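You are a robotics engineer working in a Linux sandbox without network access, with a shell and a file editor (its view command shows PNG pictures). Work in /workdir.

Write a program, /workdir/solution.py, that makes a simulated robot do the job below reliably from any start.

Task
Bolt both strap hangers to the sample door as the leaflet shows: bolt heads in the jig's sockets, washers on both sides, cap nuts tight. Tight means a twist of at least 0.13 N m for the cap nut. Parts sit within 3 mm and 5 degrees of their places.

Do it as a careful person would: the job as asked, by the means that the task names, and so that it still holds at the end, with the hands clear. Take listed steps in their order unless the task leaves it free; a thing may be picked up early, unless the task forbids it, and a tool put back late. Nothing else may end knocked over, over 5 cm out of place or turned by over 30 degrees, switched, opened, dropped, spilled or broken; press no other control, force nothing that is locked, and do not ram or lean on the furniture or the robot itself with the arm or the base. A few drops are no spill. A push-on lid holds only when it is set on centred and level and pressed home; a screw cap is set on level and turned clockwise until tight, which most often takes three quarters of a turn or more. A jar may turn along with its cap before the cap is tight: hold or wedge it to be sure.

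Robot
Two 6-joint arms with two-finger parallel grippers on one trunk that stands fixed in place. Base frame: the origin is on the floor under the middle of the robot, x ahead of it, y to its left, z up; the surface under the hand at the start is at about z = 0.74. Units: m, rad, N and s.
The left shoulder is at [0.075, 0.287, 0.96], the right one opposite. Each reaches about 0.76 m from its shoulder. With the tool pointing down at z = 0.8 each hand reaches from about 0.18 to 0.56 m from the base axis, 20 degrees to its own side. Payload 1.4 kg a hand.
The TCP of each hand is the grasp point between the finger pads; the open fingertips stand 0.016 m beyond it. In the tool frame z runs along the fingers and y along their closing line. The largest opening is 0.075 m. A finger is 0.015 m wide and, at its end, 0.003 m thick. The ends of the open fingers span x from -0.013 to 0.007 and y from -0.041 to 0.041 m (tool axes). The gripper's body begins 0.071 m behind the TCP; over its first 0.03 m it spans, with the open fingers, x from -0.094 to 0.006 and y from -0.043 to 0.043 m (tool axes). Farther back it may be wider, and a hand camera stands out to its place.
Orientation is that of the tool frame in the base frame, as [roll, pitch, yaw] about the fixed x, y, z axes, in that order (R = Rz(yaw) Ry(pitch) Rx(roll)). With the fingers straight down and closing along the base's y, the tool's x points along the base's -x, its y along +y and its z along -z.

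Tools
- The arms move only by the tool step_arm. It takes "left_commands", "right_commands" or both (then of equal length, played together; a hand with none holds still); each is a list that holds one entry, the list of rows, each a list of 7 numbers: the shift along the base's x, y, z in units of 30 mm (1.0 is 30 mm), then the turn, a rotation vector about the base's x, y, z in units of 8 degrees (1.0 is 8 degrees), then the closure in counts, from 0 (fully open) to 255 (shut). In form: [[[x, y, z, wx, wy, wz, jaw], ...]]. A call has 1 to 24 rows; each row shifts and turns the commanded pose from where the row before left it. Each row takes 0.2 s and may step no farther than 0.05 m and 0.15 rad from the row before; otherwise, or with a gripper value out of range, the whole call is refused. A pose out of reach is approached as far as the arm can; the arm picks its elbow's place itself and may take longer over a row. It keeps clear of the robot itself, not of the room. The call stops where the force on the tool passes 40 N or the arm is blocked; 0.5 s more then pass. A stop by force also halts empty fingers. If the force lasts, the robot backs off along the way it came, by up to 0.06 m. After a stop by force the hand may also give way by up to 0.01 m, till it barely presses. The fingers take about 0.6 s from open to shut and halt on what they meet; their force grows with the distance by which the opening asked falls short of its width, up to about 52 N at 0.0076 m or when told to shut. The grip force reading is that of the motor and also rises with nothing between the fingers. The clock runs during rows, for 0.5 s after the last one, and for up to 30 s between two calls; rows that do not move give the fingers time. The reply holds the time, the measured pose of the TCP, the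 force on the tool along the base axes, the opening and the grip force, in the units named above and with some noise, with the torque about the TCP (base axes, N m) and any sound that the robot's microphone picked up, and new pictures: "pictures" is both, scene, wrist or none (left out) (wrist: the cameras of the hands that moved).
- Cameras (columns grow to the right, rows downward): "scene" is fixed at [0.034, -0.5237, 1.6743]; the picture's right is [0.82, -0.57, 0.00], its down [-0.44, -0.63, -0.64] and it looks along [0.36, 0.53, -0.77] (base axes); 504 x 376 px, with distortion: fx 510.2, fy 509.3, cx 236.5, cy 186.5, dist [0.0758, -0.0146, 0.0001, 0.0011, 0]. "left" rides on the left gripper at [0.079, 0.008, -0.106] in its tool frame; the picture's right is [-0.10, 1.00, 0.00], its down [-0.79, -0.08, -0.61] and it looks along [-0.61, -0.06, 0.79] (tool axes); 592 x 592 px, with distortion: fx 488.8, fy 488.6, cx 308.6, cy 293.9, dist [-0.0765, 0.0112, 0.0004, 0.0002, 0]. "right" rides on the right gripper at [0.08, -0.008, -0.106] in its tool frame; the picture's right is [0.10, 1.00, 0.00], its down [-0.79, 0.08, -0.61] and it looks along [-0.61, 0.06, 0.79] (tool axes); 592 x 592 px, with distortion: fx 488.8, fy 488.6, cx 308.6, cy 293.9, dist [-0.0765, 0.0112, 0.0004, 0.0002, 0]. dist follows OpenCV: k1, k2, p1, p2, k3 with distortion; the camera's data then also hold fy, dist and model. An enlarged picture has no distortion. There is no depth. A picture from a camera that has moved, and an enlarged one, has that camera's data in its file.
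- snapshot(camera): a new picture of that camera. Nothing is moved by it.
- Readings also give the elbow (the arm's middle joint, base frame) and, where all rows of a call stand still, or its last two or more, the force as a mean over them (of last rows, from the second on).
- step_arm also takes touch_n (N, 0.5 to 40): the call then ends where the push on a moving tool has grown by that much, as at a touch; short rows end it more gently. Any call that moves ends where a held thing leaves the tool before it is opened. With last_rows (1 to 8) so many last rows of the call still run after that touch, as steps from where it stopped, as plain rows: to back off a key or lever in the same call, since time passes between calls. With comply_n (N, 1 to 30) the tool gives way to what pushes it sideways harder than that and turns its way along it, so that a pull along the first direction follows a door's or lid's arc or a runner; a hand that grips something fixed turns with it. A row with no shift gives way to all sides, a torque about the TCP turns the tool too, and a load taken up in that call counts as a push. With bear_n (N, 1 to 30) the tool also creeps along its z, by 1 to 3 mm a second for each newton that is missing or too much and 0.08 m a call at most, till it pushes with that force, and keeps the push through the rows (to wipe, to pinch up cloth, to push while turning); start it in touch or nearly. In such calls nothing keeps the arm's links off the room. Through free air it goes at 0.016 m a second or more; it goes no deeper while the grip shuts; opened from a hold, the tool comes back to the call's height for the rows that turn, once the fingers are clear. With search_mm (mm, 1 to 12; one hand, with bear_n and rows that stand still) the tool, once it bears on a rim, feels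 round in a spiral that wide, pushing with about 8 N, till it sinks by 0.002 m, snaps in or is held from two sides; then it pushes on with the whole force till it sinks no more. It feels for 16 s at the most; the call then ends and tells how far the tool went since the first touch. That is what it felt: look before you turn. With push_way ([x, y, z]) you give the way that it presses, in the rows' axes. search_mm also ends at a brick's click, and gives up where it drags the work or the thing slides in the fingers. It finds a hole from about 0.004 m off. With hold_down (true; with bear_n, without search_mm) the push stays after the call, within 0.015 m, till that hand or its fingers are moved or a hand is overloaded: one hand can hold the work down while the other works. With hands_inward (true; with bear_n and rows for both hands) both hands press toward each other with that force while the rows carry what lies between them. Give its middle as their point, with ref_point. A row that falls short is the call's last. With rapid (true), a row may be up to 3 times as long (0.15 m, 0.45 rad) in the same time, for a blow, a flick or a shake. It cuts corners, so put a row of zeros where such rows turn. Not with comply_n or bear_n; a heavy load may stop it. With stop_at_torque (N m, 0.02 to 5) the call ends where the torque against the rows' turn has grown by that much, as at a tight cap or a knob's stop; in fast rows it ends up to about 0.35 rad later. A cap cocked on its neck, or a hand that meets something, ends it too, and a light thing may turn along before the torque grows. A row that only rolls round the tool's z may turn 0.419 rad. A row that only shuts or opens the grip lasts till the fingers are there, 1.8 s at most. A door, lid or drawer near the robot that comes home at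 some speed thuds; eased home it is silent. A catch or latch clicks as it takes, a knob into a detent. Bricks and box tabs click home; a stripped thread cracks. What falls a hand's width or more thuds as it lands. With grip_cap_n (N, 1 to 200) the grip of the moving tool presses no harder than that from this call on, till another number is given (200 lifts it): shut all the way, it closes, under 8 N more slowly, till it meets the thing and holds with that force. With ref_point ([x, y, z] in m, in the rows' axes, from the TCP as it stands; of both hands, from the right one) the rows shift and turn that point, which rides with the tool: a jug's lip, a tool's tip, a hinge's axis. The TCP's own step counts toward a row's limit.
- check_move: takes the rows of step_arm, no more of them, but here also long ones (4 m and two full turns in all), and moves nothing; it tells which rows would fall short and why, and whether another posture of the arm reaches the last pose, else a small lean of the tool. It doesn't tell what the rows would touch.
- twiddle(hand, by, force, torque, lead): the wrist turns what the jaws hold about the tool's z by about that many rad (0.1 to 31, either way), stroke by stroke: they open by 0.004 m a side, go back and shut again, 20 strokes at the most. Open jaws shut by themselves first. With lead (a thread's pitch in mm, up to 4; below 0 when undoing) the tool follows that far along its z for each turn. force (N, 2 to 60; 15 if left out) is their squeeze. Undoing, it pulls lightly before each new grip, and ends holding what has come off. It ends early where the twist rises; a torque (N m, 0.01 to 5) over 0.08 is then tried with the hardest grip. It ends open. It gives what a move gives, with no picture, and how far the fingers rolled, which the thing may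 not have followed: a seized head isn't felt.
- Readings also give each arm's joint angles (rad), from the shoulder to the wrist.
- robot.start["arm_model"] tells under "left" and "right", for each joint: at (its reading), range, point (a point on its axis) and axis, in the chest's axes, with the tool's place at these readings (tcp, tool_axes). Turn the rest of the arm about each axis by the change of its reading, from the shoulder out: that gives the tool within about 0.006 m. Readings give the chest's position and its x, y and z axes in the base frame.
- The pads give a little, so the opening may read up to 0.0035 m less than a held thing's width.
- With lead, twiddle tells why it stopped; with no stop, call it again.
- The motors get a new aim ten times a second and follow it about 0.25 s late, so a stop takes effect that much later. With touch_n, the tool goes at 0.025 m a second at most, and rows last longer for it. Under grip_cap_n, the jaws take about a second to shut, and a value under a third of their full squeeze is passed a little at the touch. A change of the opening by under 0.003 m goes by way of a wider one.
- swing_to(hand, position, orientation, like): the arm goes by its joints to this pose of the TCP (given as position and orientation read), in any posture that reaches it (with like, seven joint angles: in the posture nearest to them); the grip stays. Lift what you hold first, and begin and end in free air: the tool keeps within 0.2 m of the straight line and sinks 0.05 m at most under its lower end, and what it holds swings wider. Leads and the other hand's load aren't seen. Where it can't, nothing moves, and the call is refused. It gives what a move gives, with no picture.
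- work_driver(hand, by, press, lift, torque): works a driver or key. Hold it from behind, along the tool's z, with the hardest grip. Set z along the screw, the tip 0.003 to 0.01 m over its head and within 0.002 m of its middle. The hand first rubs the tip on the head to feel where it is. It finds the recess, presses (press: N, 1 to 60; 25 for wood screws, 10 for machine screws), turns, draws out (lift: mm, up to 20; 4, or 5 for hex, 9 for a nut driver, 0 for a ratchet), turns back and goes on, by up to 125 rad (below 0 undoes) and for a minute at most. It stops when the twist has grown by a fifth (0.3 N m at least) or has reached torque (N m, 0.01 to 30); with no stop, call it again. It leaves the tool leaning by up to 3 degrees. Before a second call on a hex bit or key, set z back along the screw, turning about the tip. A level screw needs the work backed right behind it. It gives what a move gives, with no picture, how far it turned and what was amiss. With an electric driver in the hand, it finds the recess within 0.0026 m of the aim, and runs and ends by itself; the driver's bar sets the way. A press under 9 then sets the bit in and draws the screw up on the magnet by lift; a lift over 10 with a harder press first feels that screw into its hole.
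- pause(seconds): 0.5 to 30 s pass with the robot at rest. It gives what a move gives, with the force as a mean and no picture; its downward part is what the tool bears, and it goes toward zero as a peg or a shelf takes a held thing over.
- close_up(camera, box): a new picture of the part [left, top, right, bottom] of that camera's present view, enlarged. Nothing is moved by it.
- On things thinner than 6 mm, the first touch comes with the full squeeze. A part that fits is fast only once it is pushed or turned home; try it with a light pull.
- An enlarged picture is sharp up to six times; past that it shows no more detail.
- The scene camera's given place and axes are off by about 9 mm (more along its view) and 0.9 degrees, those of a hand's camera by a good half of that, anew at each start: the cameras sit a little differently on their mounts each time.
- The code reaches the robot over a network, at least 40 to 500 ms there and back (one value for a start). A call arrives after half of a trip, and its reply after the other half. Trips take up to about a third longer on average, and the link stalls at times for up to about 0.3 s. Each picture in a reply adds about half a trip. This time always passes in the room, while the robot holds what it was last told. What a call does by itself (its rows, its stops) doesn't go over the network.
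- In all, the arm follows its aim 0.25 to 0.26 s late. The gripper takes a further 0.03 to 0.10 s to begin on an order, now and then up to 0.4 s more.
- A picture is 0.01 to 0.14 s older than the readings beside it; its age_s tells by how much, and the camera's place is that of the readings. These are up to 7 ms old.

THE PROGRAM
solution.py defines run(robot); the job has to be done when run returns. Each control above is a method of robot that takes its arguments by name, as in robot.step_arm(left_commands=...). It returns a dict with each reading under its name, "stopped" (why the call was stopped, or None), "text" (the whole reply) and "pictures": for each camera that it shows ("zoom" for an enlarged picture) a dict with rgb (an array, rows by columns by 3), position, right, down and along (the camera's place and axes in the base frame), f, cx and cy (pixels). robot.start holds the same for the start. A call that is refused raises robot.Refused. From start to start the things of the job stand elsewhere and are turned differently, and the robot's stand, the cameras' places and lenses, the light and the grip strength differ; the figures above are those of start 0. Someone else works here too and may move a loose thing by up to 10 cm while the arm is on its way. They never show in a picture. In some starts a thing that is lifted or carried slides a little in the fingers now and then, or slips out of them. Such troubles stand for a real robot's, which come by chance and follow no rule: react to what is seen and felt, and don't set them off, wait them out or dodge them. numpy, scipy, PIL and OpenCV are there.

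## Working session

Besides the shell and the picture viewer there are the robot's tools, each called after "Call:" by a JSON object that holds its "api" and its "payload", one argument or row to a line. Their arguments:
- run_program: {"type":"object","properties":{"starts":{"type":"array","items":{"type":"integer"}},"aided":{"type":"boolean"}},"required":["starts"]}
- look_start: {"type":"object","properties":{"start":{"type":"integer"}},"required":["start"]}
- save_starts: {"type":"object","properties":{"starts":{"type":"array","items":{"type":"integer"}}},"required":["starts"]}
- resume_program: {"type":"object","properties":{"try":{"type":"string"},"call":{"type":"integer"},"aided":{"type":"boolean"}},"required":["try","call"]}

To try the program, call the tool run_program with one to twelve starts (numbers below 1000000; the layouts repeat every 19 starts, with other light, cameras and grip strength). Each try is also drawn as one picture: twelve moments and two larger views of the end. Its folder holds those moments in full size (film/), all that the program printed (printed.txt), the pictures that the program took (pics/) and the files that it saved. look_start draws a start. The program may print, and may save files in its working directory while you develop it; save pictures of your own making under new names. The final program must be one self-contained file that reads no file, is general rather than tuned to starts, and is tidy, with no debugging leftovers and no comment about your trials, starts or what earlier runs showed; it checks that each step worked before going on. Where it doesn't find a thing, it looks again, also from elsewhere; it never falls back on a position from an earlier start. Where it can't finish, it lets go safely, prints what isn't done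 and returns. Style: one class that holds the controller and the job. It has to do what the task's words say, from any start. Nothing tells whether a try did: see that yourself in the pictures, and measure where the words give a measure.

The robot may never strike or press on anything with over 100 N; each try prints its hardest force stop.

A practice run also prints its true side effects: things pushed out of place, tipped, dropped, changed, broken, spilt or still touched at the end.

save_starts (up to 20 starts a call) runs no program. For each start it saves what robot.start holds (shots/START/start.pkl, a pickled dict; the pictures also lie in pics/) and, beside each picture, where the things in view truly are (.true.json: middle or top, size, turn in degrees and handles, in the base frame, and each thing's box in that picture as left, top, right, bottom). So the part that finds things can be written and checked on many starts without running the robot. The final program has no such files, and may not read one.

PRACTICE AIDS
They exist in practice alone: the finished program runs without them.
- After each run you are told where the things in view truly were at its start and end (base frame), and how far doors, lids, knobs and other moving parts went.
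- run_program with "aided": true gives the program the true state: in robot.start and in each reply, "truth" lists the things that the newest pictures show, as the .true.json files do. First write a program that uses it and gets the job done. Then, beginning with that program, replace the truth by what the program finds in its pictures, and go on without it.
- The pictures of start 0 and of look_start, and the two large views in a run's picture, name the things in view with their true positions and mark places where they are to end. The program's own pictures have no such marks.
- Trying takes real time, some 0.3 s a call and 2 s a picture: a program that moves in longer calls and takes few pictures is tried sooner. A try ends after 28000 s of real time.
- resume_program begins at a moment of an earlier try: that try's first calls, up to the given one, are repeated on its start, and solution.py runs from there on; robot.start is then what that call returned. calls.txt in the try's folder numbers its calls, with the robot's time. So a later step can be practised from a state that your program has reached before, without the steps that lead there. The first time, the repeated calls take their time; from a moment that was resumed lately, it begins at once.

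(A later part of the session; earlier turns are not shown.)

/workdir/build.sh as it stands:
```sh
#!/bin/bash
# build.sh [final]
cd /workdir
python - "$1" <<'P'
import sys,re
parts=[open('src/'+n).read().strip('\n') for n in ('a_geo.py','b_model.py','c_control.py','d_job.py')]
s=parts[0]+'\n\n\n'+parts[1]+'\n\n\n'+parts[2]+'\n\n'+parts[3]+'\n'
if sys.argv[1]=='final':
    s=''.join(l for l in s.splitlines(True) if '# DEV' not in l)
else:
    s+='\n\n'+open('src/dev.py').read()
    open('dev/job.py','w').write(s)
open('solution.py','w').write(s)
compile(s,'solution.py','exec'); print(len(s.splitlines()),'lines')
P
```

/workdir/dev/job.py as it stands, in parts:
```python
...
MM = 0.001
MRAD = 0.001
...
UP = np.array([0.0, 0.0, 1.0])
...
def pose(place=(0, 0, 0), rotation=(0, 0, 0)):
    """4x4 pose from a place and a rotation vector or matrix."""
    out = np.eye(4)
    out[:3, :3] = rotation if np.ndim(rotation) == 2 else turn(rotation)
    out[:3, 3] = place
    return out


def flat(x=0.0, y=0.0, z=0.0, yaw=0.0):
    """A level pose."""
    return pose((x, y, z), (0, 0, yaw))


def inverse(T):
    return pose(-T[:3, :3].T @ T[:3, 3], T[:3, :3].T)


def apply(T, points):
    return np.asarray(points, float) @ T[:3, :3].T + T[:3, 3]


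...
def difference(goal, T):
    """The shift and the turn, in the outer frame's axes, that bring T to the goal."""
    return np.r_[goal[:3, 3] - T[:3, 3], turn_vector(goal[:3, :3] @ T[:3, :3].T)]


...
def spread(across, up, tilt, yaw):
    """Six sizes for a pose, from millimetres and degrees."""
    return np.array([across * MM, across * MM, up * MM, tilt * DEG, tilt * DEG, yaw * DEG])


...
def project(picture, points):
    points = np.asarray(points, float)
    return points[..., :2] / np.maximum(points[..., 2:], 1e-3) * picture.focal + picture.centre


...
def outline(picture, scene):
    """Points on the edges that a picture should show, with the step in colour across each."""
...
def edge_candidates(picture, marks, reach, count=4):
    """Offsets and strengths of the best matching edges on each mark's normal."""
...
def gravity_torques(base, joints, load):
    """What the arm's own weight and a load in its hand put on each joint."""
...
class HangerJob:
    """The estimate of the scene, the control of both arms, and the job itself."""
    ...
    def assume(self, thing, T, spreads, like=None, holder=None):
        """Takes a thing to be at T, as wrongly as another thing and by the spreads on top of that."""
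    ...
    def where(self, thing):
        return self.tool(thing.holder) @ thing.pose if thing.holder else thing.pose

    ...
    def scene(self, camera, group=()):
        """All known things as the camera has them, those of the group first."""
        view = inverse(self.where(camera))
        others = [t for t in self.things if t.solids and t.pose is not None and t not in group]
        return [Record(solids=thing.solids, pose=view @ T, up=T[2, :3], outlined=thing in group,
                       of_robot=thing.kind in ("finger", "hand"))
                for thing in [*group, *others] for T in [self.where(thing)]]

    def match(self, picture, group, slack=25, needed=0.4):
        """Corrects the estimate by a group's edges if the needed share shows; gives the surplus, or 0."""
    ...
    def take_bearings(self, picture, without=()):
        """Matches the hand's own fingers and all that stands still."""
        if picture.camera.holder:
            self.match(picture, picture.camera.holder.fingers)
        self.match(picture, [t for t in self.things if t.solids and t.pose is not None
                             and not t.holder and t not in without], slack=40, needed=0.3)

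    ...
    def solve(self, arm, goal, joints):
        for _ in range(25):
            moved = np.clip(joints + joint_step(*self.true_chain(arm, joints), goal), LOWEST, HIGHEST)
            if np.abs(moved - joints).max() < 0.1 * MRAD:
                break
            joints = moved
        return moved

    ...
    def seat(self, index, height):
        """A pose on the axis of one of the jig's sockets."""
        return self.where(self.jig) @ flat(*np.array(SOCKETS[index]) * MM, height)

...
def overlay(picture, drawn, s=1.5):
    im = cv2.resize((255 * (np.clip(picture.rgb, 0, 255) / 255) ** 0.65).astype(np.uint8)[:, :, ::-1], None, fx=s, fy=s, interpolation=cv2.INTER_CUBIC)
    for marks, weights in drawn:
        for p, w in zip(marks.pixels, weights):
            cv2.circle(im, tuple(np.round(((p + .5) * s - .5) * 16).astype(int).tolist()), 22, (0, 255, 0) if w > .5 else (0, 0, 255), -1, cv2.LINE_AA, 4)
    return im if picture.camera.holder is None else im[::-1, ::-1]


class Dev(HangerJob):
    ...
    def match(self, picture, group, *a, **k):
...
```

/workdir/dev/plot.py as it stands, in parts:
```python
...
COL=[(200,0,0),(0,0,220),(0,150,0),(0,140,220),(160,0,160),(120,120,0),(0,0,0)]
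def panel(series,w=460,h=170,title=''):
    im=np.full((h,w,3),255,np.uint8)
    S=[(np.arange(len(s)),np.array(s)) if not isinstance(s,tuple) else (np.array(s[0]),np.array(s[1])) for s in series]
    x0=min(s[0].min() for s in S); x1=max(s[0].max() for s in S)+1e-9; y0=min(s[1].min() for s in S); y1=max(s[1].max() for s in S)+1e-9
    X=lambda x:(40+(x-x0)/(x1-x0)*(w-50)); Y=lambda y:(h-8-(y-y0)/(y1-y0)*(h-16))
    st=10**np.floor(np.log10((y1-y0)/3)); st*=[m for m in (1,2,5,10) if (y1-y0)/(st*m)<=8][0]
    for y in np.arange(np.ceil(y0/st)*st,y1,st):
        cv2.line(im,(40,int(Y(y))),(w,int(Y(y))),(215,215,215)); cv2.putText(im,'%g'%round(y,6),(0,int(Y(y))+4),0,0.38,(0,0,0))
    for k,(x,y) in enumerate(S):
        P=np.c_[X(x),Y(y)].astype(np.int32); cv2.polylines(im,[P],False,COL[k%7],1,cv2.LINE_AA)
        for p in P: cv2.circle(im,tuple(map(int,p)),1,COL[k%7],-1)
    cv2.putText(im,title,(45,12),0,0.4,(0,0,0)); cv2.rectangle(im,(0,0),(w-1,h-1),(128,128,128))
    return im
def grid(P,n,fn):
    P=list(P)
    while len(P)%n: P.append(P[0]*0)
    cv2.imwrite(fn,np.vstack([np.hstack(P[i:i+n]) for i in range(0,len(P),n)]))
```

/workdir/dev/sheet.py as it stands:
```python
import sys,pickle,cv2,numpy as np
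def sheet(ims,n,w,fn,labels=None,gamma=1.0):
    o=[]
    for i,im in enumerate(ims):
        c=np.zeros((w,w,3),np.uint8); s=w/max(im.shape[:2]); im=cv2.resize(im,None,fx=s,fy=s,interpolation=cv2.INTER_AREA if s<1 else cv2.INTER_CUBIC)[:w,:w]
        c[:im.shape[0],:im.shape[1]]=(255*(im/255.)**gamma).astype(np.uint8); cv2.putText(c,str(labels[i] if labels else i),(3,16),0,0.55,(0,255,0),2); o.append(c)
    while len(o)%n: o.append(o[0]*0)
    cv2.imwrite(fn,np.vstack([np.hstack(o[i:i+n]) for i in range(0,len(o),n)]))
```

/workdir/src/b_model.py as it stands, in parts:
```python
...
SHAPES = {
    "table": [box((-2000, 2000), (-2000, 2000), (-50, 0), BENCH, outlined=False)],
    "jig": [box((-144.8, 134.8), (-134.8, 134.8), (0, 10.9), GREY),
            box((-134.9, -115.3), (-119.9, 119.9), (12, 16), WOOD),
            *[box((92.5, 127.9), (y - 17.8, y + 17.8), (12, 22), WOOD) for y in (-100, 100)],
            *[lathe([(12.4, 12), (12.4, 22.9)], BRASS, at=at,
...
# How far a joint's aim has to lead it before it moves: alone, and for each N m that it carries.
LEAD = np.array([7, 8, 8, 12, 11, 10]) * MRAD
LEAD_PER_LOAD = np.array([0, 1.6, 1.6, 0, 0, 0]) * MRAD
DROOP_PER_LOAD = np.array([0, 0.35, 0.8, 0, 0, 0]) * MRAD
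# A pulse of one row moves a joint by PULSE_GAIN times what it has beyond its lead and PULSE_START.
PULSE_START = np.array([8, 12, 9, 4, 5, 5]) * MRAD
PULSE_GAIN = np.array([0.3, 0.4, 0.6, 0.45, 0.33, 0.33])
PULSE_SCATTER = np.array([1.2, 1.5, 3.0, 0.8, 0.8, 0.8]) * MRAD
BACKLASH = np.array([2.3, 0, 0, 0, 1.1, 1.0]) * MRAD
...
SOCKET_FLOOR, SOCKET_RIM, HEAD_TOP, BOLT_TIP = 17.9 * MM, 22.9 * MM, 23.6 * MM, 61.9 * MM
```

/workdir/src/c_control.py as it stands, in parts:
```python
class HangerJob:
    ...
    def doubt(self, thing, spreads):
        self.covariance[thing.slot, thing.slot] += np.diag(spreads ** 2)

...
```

```bash
cd /workdir && head -4 runs/011_start1/log.txt; cat > dev/an1.py <<'E'
import sys,glob; sys.path.insert(0,'/workdir/dev')
from job import *
from plot import *
np.set_printoptions(precision=1)
P=[];D=[]
for d in sorted(glob.glob('/workdir/runs/%s_start*'%sys.argv[1])):
    M=pickle.load(open(d+'/moves.pkl','rb')); D.append(M)
    F=[m for m in M if m['kind']=='follow' and m['load']==0]
    miss=np.array([m['after']-m['path'][-1] for m in F])/MRAD; way=np.array([np.clip((m['path'][-1]-m['path'][-2])/.2e-3,-1,1) for m in F])
    print(d[-8:],len(F))
    for s in (1,-1): print('  dir',s,' '.join('%5.1f±%-4.1f'%(miss[way[:,j]==s,j].mean(),miss[way[:,j]==s,j].std()) for j in range(6)))
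    E=np.array([m['after']-m['before'] for m in M if m['kind']=='set_jaws'])/MRAD
    print('  hold',E.mean(0),E.std(0))
    E=np.array([m['after']-m['before']-(m['aims'][-1]-m['aims'][-1]*[1,0,1,1,1,1]-m['before']*[0,1,0,0,0,0]) for m in M if m['kind']=='lower'])/MRAD
    print('  lower',E.mean(0),E.std(0))
if sys.argv[2:]:
  for j in range(6):
    im=[]
    S=[]
    for M in D:
        X=np.array([((m['aims'][0]-m['aims'][1])[j],(m['after']-m['before'])[j]) for m in M if len(m['aims'])==2 and m['kind']!='set_jaws'])/MRAD
        S+=[([x],[y]) for x,y in X]; im+=[len(im) and 0]*0
    import plot
    n=[sum(len(m['aims'])==2 and m['kind']!='set_jaws' for m in M) for M in D]
    class C(list):
        pass
    cols=[c for k,c in zip(n,COL) for _ in range(k)]
    Sx=[]
    X=[(np.array([s[0][0] for s in S[sum(n[:i]):sum(n[:i+1])]]),np.array([s[1][0] for s in S[sum(n[:i]):sum(n[:i+1])]])) for i in range(len(n))]
    pl=cv2.polylines; cv2.polylines=lambda *a,**k:None
    P.append(panel(X,420,260,'j%d'%(j+1))); cv2.polylines=pl
  grid(P,3,'/workdir/tmp/a.png')
E
sed -i 's/cv2.circle(im,tuple(map(int,p)),1,/cv2.circle(im,tuple(map(int,p)),2,/' dev/plot.py; python dev/an1.py 011 p
```

```text
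1 0s swing left [ 2.14 -0.83  0.26 10.15  7.11 38.64] None
2 0s swing right [  4.39   1.35   0.61  -3.61  -6.77 -38.2 ] None
2 0s clock: 2.7
left_position: [0.2769, 0.3612, 0.9662]
1_start1 42
  dir 1  -1.6±1.5   -2.6±4.1    4.2±7.4   -6.6±3.6   -1.3±2.2   -5.0±2.3 
  dir -1   0.9±0.6   -3.3±3.6   -2.5±3.8   11.3±4.6    2.3±1.1    2.2±2.0 
  hold [-0.1 -0.2 -0.1  0.3  0.2 -0.1] [1.1 0.4 0.2 0.5 1.  1.1]
  lower [-0.9 -2.6  0.6  0.  -0.4 -0. ] [1.  2.4 1.8 0.3 0.9 0.6]
1_start2 42
  dir 1   0.0±0.8   -0.2±4.4    1.2±7.0   -8.1±3.5   -1.2±1.4    0.8±2.1 
  dir -1   2.2±1.9   -2.4±4.9    0.9±5.0    8.9±4.8    1.7±2.2    3.5±2.3 
  hold [ 0.9 -0.2 -0.1 -0.   0.2  0.2] [1.2 0.2 0.6 0.4 0.8 0.5]
  lower [ 0.5 -0.7  0.5  0.  -0.1  0.1] [1.  2.8 1.2 0.8 0.7 0.6]
1_start3 42
  dir 1   0.4±2.0    2.4±4.1   -0.4±7.9   -4.1±4.3    0.3±2.2   -2.2±2.3 
  dir -1   2.0±1.9   -0.5±5.2   -8.2±6.7    8.6±4.5    3.1±2.8    2.9±1.4 
  hold [ 0.5 -0.1  0.4 -0.2  0.3 -0. ] [1.  0.5 1.5 1.3 0.6 0.7]
  lower [-0.3  2.7 -0.4 -0.2 -0.2  0.1] [1.  3.7 1.4 0.5 0.9 0.5]
```

View /workdir/tmp/a.png

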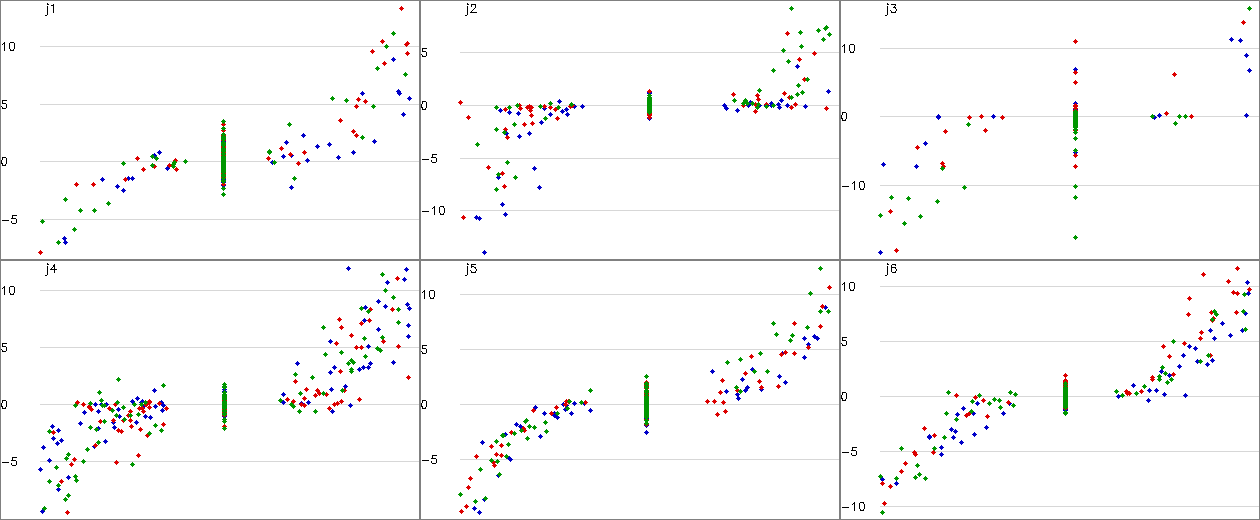

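```bash
cd /workdir && cat > dev/an2.py <<'E'
import sys,glob; sys.path.insert(0,'/workdir/dev')
from job import *
from scipy.optimize import least_squares
np.set_printoptions(precision=2)
M=[]
for d in sorted(sum([glob.glob('/workdir/runs/%s_start*'%a) for a in sys.argv[1:]],[])): M+=[dict(m,run=d[-2:]) for m in pickle.load(open(d+'/moves.pkl','rb')) if m['load']==0]
for m in M: m['tau']=gravity_torques(flat(),m['after'],0)
F=[m for m in M if m['kind']=='follow']
Pl=[m for m in M if len(m['aims'])==2 and m['kind']!='set_jaws']
for j in range(6):
    G=[m for m in F if abs(m['path'][-1][j]-m['path'][-2][j])>1e-3]
    s=np.array([np.sign(m['path'][-1][j]-m['path'][-2][j]) for m in G]); t=np.array([m['tau'][j] for m in G]); lag=np.array([m['aims'][-2][j]-m['after'][j] for m in G])/MRAD
    v=np.array([m['path'][-1][j]-m['path'][-2][j] for m in G])/MRAD
    A=np.c_[s,s*abs(t),-t,np.ones(len(t)),v]; c=np.linalg.solve(A.T@A+np.diag([.3,1e-2,1e-2,20,1e-6]),A.T@lag)
    print('j%d'%(j+1),'tau %.2f±%.2f'%(t.mean(),t.std()),'follow lead,perload,droop,const,vel',c,'sd %.1f'%(lag-A@c).std(),len(G))
    G=[m for m in Pl if m['aims'][0][j]!=m['aims'][1][j]]
    x=np.array([m['aims'][0][j]-m['before'][j] for m in G])/MRAD; y=np.array([m['after'][j]-m['before'][j] for m in G])/MRAD; t=np.array([m['tau'][j] for m in G])
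    def f(p):
        u=x+p[3]*t; return np.r_[np.sign(u)*p[0]*np.logaddexp(0,(abs(u)-p[1]-p[2]*abs(t)))-y,.05*p[2],.05*p[3]]
    r=least_squares(f,[.4,15,1.5,0],loss='soft_l1'); print('    pulse gain,start,perload,droop',r.x,'sd %.1f'%r.fun.std(),len(G))
    Z=[m for m in Pl if m['aims'][0][j]==m['aims'][1][j]]
    A=np.array([m['aims'][0]-m['aims'][1] for m in Z])/MRAD; y=np.array([m['after'][j]-m['before'][j] for m in Z])/MRAD
    c=np.linalg.solve(A.T@A+np.eye(6),A.T@y); print('    idle: coupling',c,'sd %.1f -> %.1f'%(y.std(),(y-A@c).std()))
    if j==2:
        for m,yy,a in zip(Z,y,A):
            if abs(yy)>5: print('       ',m['run'],m['call'],'q3 %.2f'%m['before'][2],a.round(),((m['after']-m['before'])/MRAD).round(1))
E
python dev/an2.py 011
```

```text
j1 tau 0.00±0.00 follow lead,perload,droop,const,vel [ 8.16  0.    0.   -0.35  0.07] sd 1.8 31
    pulse gain,start,perload,droop [ 0.44 14.97  0.    0.  ] sd 1.8 84
    idle: coupling [ 0.   -0.    0.    0.    0.01 -0.  ] sd 1.0 -> 1.0
j2 tau 9.52±1.77 follow lead,perload,droop,const,vel [ 0.78  2.25  0.21 -0.09  0.  ] sd 4.6 121
    pulse gain,start,perload,droop [ 0.71 22.14  1.66  0.19] sd 2.3 126
    idle: coupling [ 0.  0.  0.  0. -0. -0.] sd 0.4 -> 0.4
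j3 tau 5.29±0.17 follow lead,perload,droop,const,vel [-1.82  3.79  0.39  0.   -0.14] sd 7.1 126
    pulse gain,start,perload,droop [ 0.74 12.47  2.19  0.59] sd 3.8 42
    idle: coupling [-0.   -0.    0.    0.01  0.01 -0.01] sd 1.7 -> 1.7
        t1 65 q3 0.91 [33.  0.  0. 26.  0.  0.] [ 5.9 -0.1  6.8  1.6 -0.   0.8]
        t1 69 q3 0.91 [ 0. 35.  0. 27.  0.  0.] [ 0.1  0.  -5.3 12.  -0.7 -1.3]
        t2 25 q3 0.87 [  0.   0.   0. -32.  36.   0.] [ 2.1  1.3 -7.2  0.2  8.9 -0.5]
        t2 27 q3 0.84 [  0. -55.   0. -29.   0.   0.] [-0.8  0.3 -5.6 -0.4  0.8  0.2]
        t2 139 q3 0.84 [  0. -47.   0.  23.   0.   0.] [ 0.4 -5.9  6.4 -0.4  0.1  0.3]
        t2 140 q3 0.85 [-27.   0.   0.   0.   0. -27.] [-1.9 -0.  11.  -2.  -0.3 -5.1]
        t2 148 q3 0.96 [  0.   0.   0. -34.  15. -36.] [-1.1 -1.2  5.  -9.4 -0.9 -8.2]
        t3 95 q3 0.86 [  0.   0.   0. -27. -35.   0.] [  0.4  -0.3 -17.6   1.   -8.8   0.7]
        t3 123 q3 1.11 [  0.   0.   0. -29. -25.   0.] [ -0.3  -0.  -10.1   0.1  -1.5   0.2]
        t3 146 q3 0.93 [  0.   0.   0.  21. -24.  36.] [  1.6   0.5 -11.8   6.8  -2.    9.3]
j4 tau 0.57±0.13 follow lead,perload,droop,const,vel [13.25 11.07  1.54 -0.55  0.01] sd 4.4 126
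    pulse gain,start,perload,droop [ 0.43 12.09 15.88  5.  ] sd 2.1 210
    idle: coupling [ 0.  0. -0.  0.  0.  0.] sd 0.6 -> 0.6
j5 tau 0.01±0.04 follow lead,perload,droop,const,vel [10.76 -0.63  3.16 -0.35  0.55] sd 2.0 35
    pulse gain,start,perload,droop [  0.42  18.61 -33.41  42.  ] sd 1.3 126
    idle: coupling [ 0. -0.  0.  0.  0. -0.] sd 0.7 -> 0.7
j6 tau 0.00±0.00 follow lead,perload,droop,const,vel [11.15 -0.   -0.52 -0.04  0.3 ] sd 2.3 41
    pulse gain,start,perload,droop [ 0.4  15.36 -0.31 -0.63] sd 1.5 126
    idle: coupling [ 0. -0.  0.  0.  0.  0.] sd 0.6 -> 0.6
```

```bash
cd /workdir && python - <<'E'
s=open('src/b_model.py').read()
s=s.replace("LEAD = np.array([7, 8, 8, 12, 11, 10])","LEAD = np.array([8, 6, 7, 11, 12, 12])")
s=s.replace("LEAD_PER_LOAD = np.array([0, 1.6, 1.6, 0, 0, 0])","LEAD_PER_LOAD = np.array([0, 1.7, 1.7, 14, 14, 14])")
s=s.replace("DROOP_PER_LOAD = np.array([0, 0.35, 0.8, 0, 0, 0])","DROOP_PER_LOAD = np.array([0, 0.2, 0.4, 3, 3, 3])")
s=s.replace("PULSE_START = np.array([8, 12, 9, 4, 5, 5])","PULSE_START = np.array([7, 15, 8, 2.5, 5.5, 3.5])")
s=s.replace("PULSE_GAIN = np.array([0.3, 0.4, 0.6, 0.45, 0.33, 0.33])","PULSE_GAIN = np.array([0.44, 0.7, 0.75, 0.43, 0.42, 0.4])")
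s=s.replace("PULSE_SCATTER = np.array([1.2, 1.5, 3.0, 0.8, 0.8, 0.8])","PULSE_SCATTER = np.array([1.5, 2.2, 3.5, 1.0, 0.8, 1.0])")
open('src/b_model.py','w').write(s)
E
cat > dev/load.py <<'E'
import sys,glob; sys.path.insert(0,'/workdir/dev')
from job import *
import job as J
from sheet import sheet
def load(run,n,fresh=True):
    st,p=pickle.load(open('/workdir/runs/%s/ov/%04d.pkl'%(run,n),'rb'))
    j=HangerJob.__new__(HangerJob); vars(j).update(st); p.rgb=p.rgb.astype(np.float32)
    if fresh:
        for t in j.things: t.solids=J.SHAPES.get(t.kind,t.solids)
    return j,p
def show(j,p,things,s=1.5):
    m=outline(p,j.scene(p.camera,things))
    if not len(m.owner): return overlay(p,[],s)
    o,st=edge_candidates(p,m,4)
    return overlay(p,[(m,((np.abs(o)<np.maximum(1.5,0.2*m.scale)[:,None])&(st>.3)).any(1))],s)
def crop(j,p,im,point,half,s):
    u=project(p,apply(inverse(j.where(p.camera)),point))
    if p.camera.holder: u=p.size-1-u
    return cv2.getRectSubPix(np.ascontiguousarray(im),(2*half,2*half),tuple(((u+.5)*s-.5).round()))
E
./build.sh; python - <<'E'
import sys; sys.path.insert(0,'/workdir/dev')
from load import *
ims=[]
for run,n in (('010_start0',42),('010_start1',43),('010_start1',70)):
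    j,p=load(run,n); b=j.bolts[0]
    if n==70: j.washers[0].pose=None
    j.assume(b,j.seat(0,SOCKET_FLOOR),spread(.4,.05,.1,3),like=j.jig)
    j.take_bearings(p,[b]); print(j.match(p,[b]),difference(j.where(b),j.seat(0,SOCKET_FLOOR))/spread(1,1,1,1))
    im=show(j,p,[b,j.jig],2.4)
    ims+=[crop(j,p,im,apply(j.where(b),z*MM*UP),200,2.4) for z in (40,5)]
sheet(ims[::2]+ims[1::2],3,400,'/workdir/tmp/a.png')
E
```

```text
1282 lines
41.83715965904953 [ 0.04 -0.05 -0.01  0.01 -0.06  5.48]
45.73039046060754 [ 0.18  0.23 -0.01 -0.   -0.05 -1.23]
0.0 [ 0. -0.  0.  0.  0. -0.]
```

View /workdir/tmp/a.png

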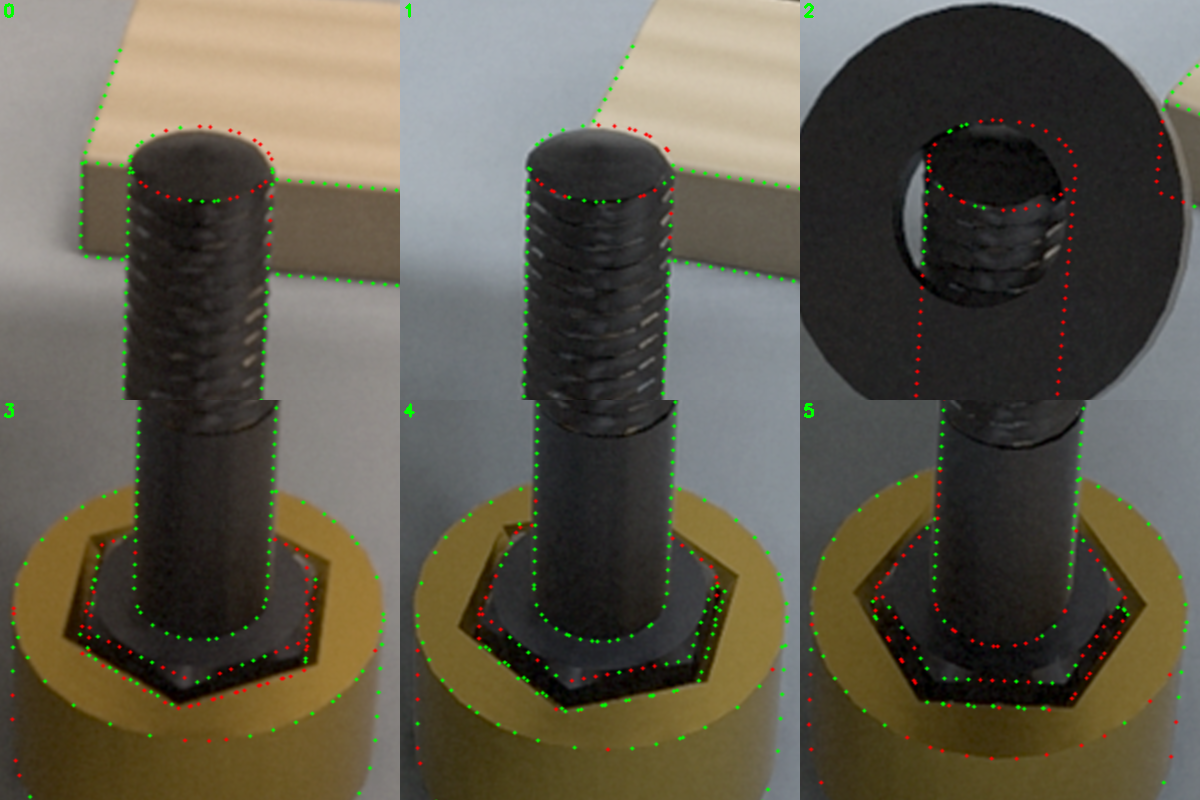

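```bash
cd /workdir && sed -n '/^59 /,/^68 /p' runs/010_start1/log.txt | sed 's/  */ /g' | cut -c1-130; sed -n '/^122 /,/^126 /p' runs/010_start2/log.txt | sed 's/  */ /g' | cut -c1-130; python - <<'E'
import sys; sys.path.insert(0,'/workdir/dev')
from load import *
ims=[]
for run,n in (('010_start1',65),('010_start1',67),('010_start2',123),('010_start2',125),('010_start0',68),('010_start0',70)):
    j,p=load(run,n); b=j.bolts[0]; w=j.washers[0]
    j.assume(b,j.seat(0,SOCKET_FLOOR),spread(.4,.05,.5,3),like=j.jig)
    j.doubt(w,spread(1,1,2,0))
    j.take_bearings(p,[w]); j.match(p,[w]); print(difference(j.where(b),j.seat(0,SOCKET_FLOOR))/spread(1,1,1,1),difference(j.where(w),j.seat(0,SOCKET_FLOOR))/spread(1,1,1,1),w.pose[:3,3]/MM)
    im=show(j,p,[b,w],1.7)
    ims+=[crop(j,p,im,apply(j.where(w),0*UP),200,1.7)]
sheet(ims[::2]+ims[1::2],3,400,'/workdir/tmp/a.png')
E
```

```text
59 94s pic 59 right f489 finger:0.69 table:0.77 washer:0.55[-0.,-0.1,-0.1]
60 96s move right 4 miss mrad [-1.43 6.27 -7.46 14.1 -3.74 1.62] mm [-1.81 -1.1 -2.32]
61 96s pic 61 right f1051 finger:0.63 table:0.73 washer:0.56[,0.,-0.,,0.2]
62 98s pulse [ 0. -2.1 0. -8.6 0. 18.8] -> [-1.9 3.2 -9.3 6.1 -1.2 12.8]
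63 100s pulse [ 0. 0. 0. -6.9 0. 8.2] -> [-1.5 0.2 0.3 -3.9 -0.1 5.5]
64 101s pulse [ 0. 0. 0. -3.4 0. 3. ] -> [-0.7 -0.8 1.9 -4.3 0. 3.3]
64 101s trim 3 [ 1.8 2. 1.9 -0. -0.4 0.1] -> [ 0.3 0.2 0.9 -0.7 -0.3 1. ]
65 101s trim 0 [ 0.5 0.1 1. -0.7 -0.1 0.9] -> [ 0.5 0.1 1. -0.7 -0.1 0.9]
65 101s pic 65 right f1052 finger:0.64 table:0.76 washer:0.58[-0.,-0.,,0.2]
66 103s lower [-0.2 3.2 4.4 -0.4 0.6 0.5] gap 22.4 grip 17.1
66 103s lower 9.0 got 3.2
67 103s before release [-2.78 0.27 38.22 0.77 0.03 -0.91]
67 103s pic 67 right f1054 finger:0.67 table:0.72 washer:0.64[,0.,0.,-0.]
68 106s set_jaws [-0.6 3.6 -6.3 3.6 -0.3 -0.1] gap 38.6 grip 0.0
122 161s pulse [ 0. -6.5 0. -2.9 0. -1.9] -> [ 0.2 -9.2 2. -6.5 0.7 0.2]
122 161s trim 2 [ 0.6 0.2 -0.7 0.2 2. -1. ] -> [-0.4 -0.3 -0.9 0.1 2.3 -1. ]
123 161s trim 0 [ 0.1 -0.1 -0.7 0.1 2.3 -0.9] -> [ 0.1 -0.1 -0.7 0.1 2.3 -0.9]
123 161s pic 123 right f1099 finger:0.67 table:0.78 washer:0.56[-0.,-0.,,0.1]
124 163s lower [-1. 7.5 7.6 -5.6 0.3 0.5] gap 22.4 grip 22.6
124 163s lower 11.7 got 6.3
125 163s before release [-4.59 -1.6 37.97 -0.14 -2.2 0.9 ]
125 163s pic 125 right f1100 finger:0.68 table:0.73 washer:0.59[,0.,,0.,-0.1]
126 166s set_jaws [-1. 4.5 9. -0.4 0.2 0.5] gap 39.5 grip 0.0
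[-0.06  0.03  0.01  0.39 -0.81  1.6 ] [-0.42  0.04 46.72  0.99 -0.69 12.69] [ 3.83  0.06 14.89]
[-0.33 -0.01  0.01  0.15 -0.14  1.71] [-2.63 -0.99 43.8   0.79  0.01 12.4 ] [ 4.04  0.04 14.53]
[-0.32 -0.07  0.01  0.03 -0.12  0.92] [-1.53 -0.37 49.44 -0.09 -2.8  11.7 ] [ 2.47 -0.   16.34]
[-0.31 -0.01  0.    0.07 -0.42 -1.35] [-4.61 -1.74 43.9  -0.44 -1.82 11.69] [ 2.87 -0.03 15.65]
[-0.14 -0.07  0.01  0.3  -0.71 -2.23] [ 0.51  0.3  49.8  -0.29 -0.62 18.82] [ 3.85  0.15 15.63]
[-0.34 -0.06 -0.    0.54 -0.66  1.47] [-1.77 -0.86 42.73 -0.67  0.57 18.86] [ 4.26  0.1  14.98]
```

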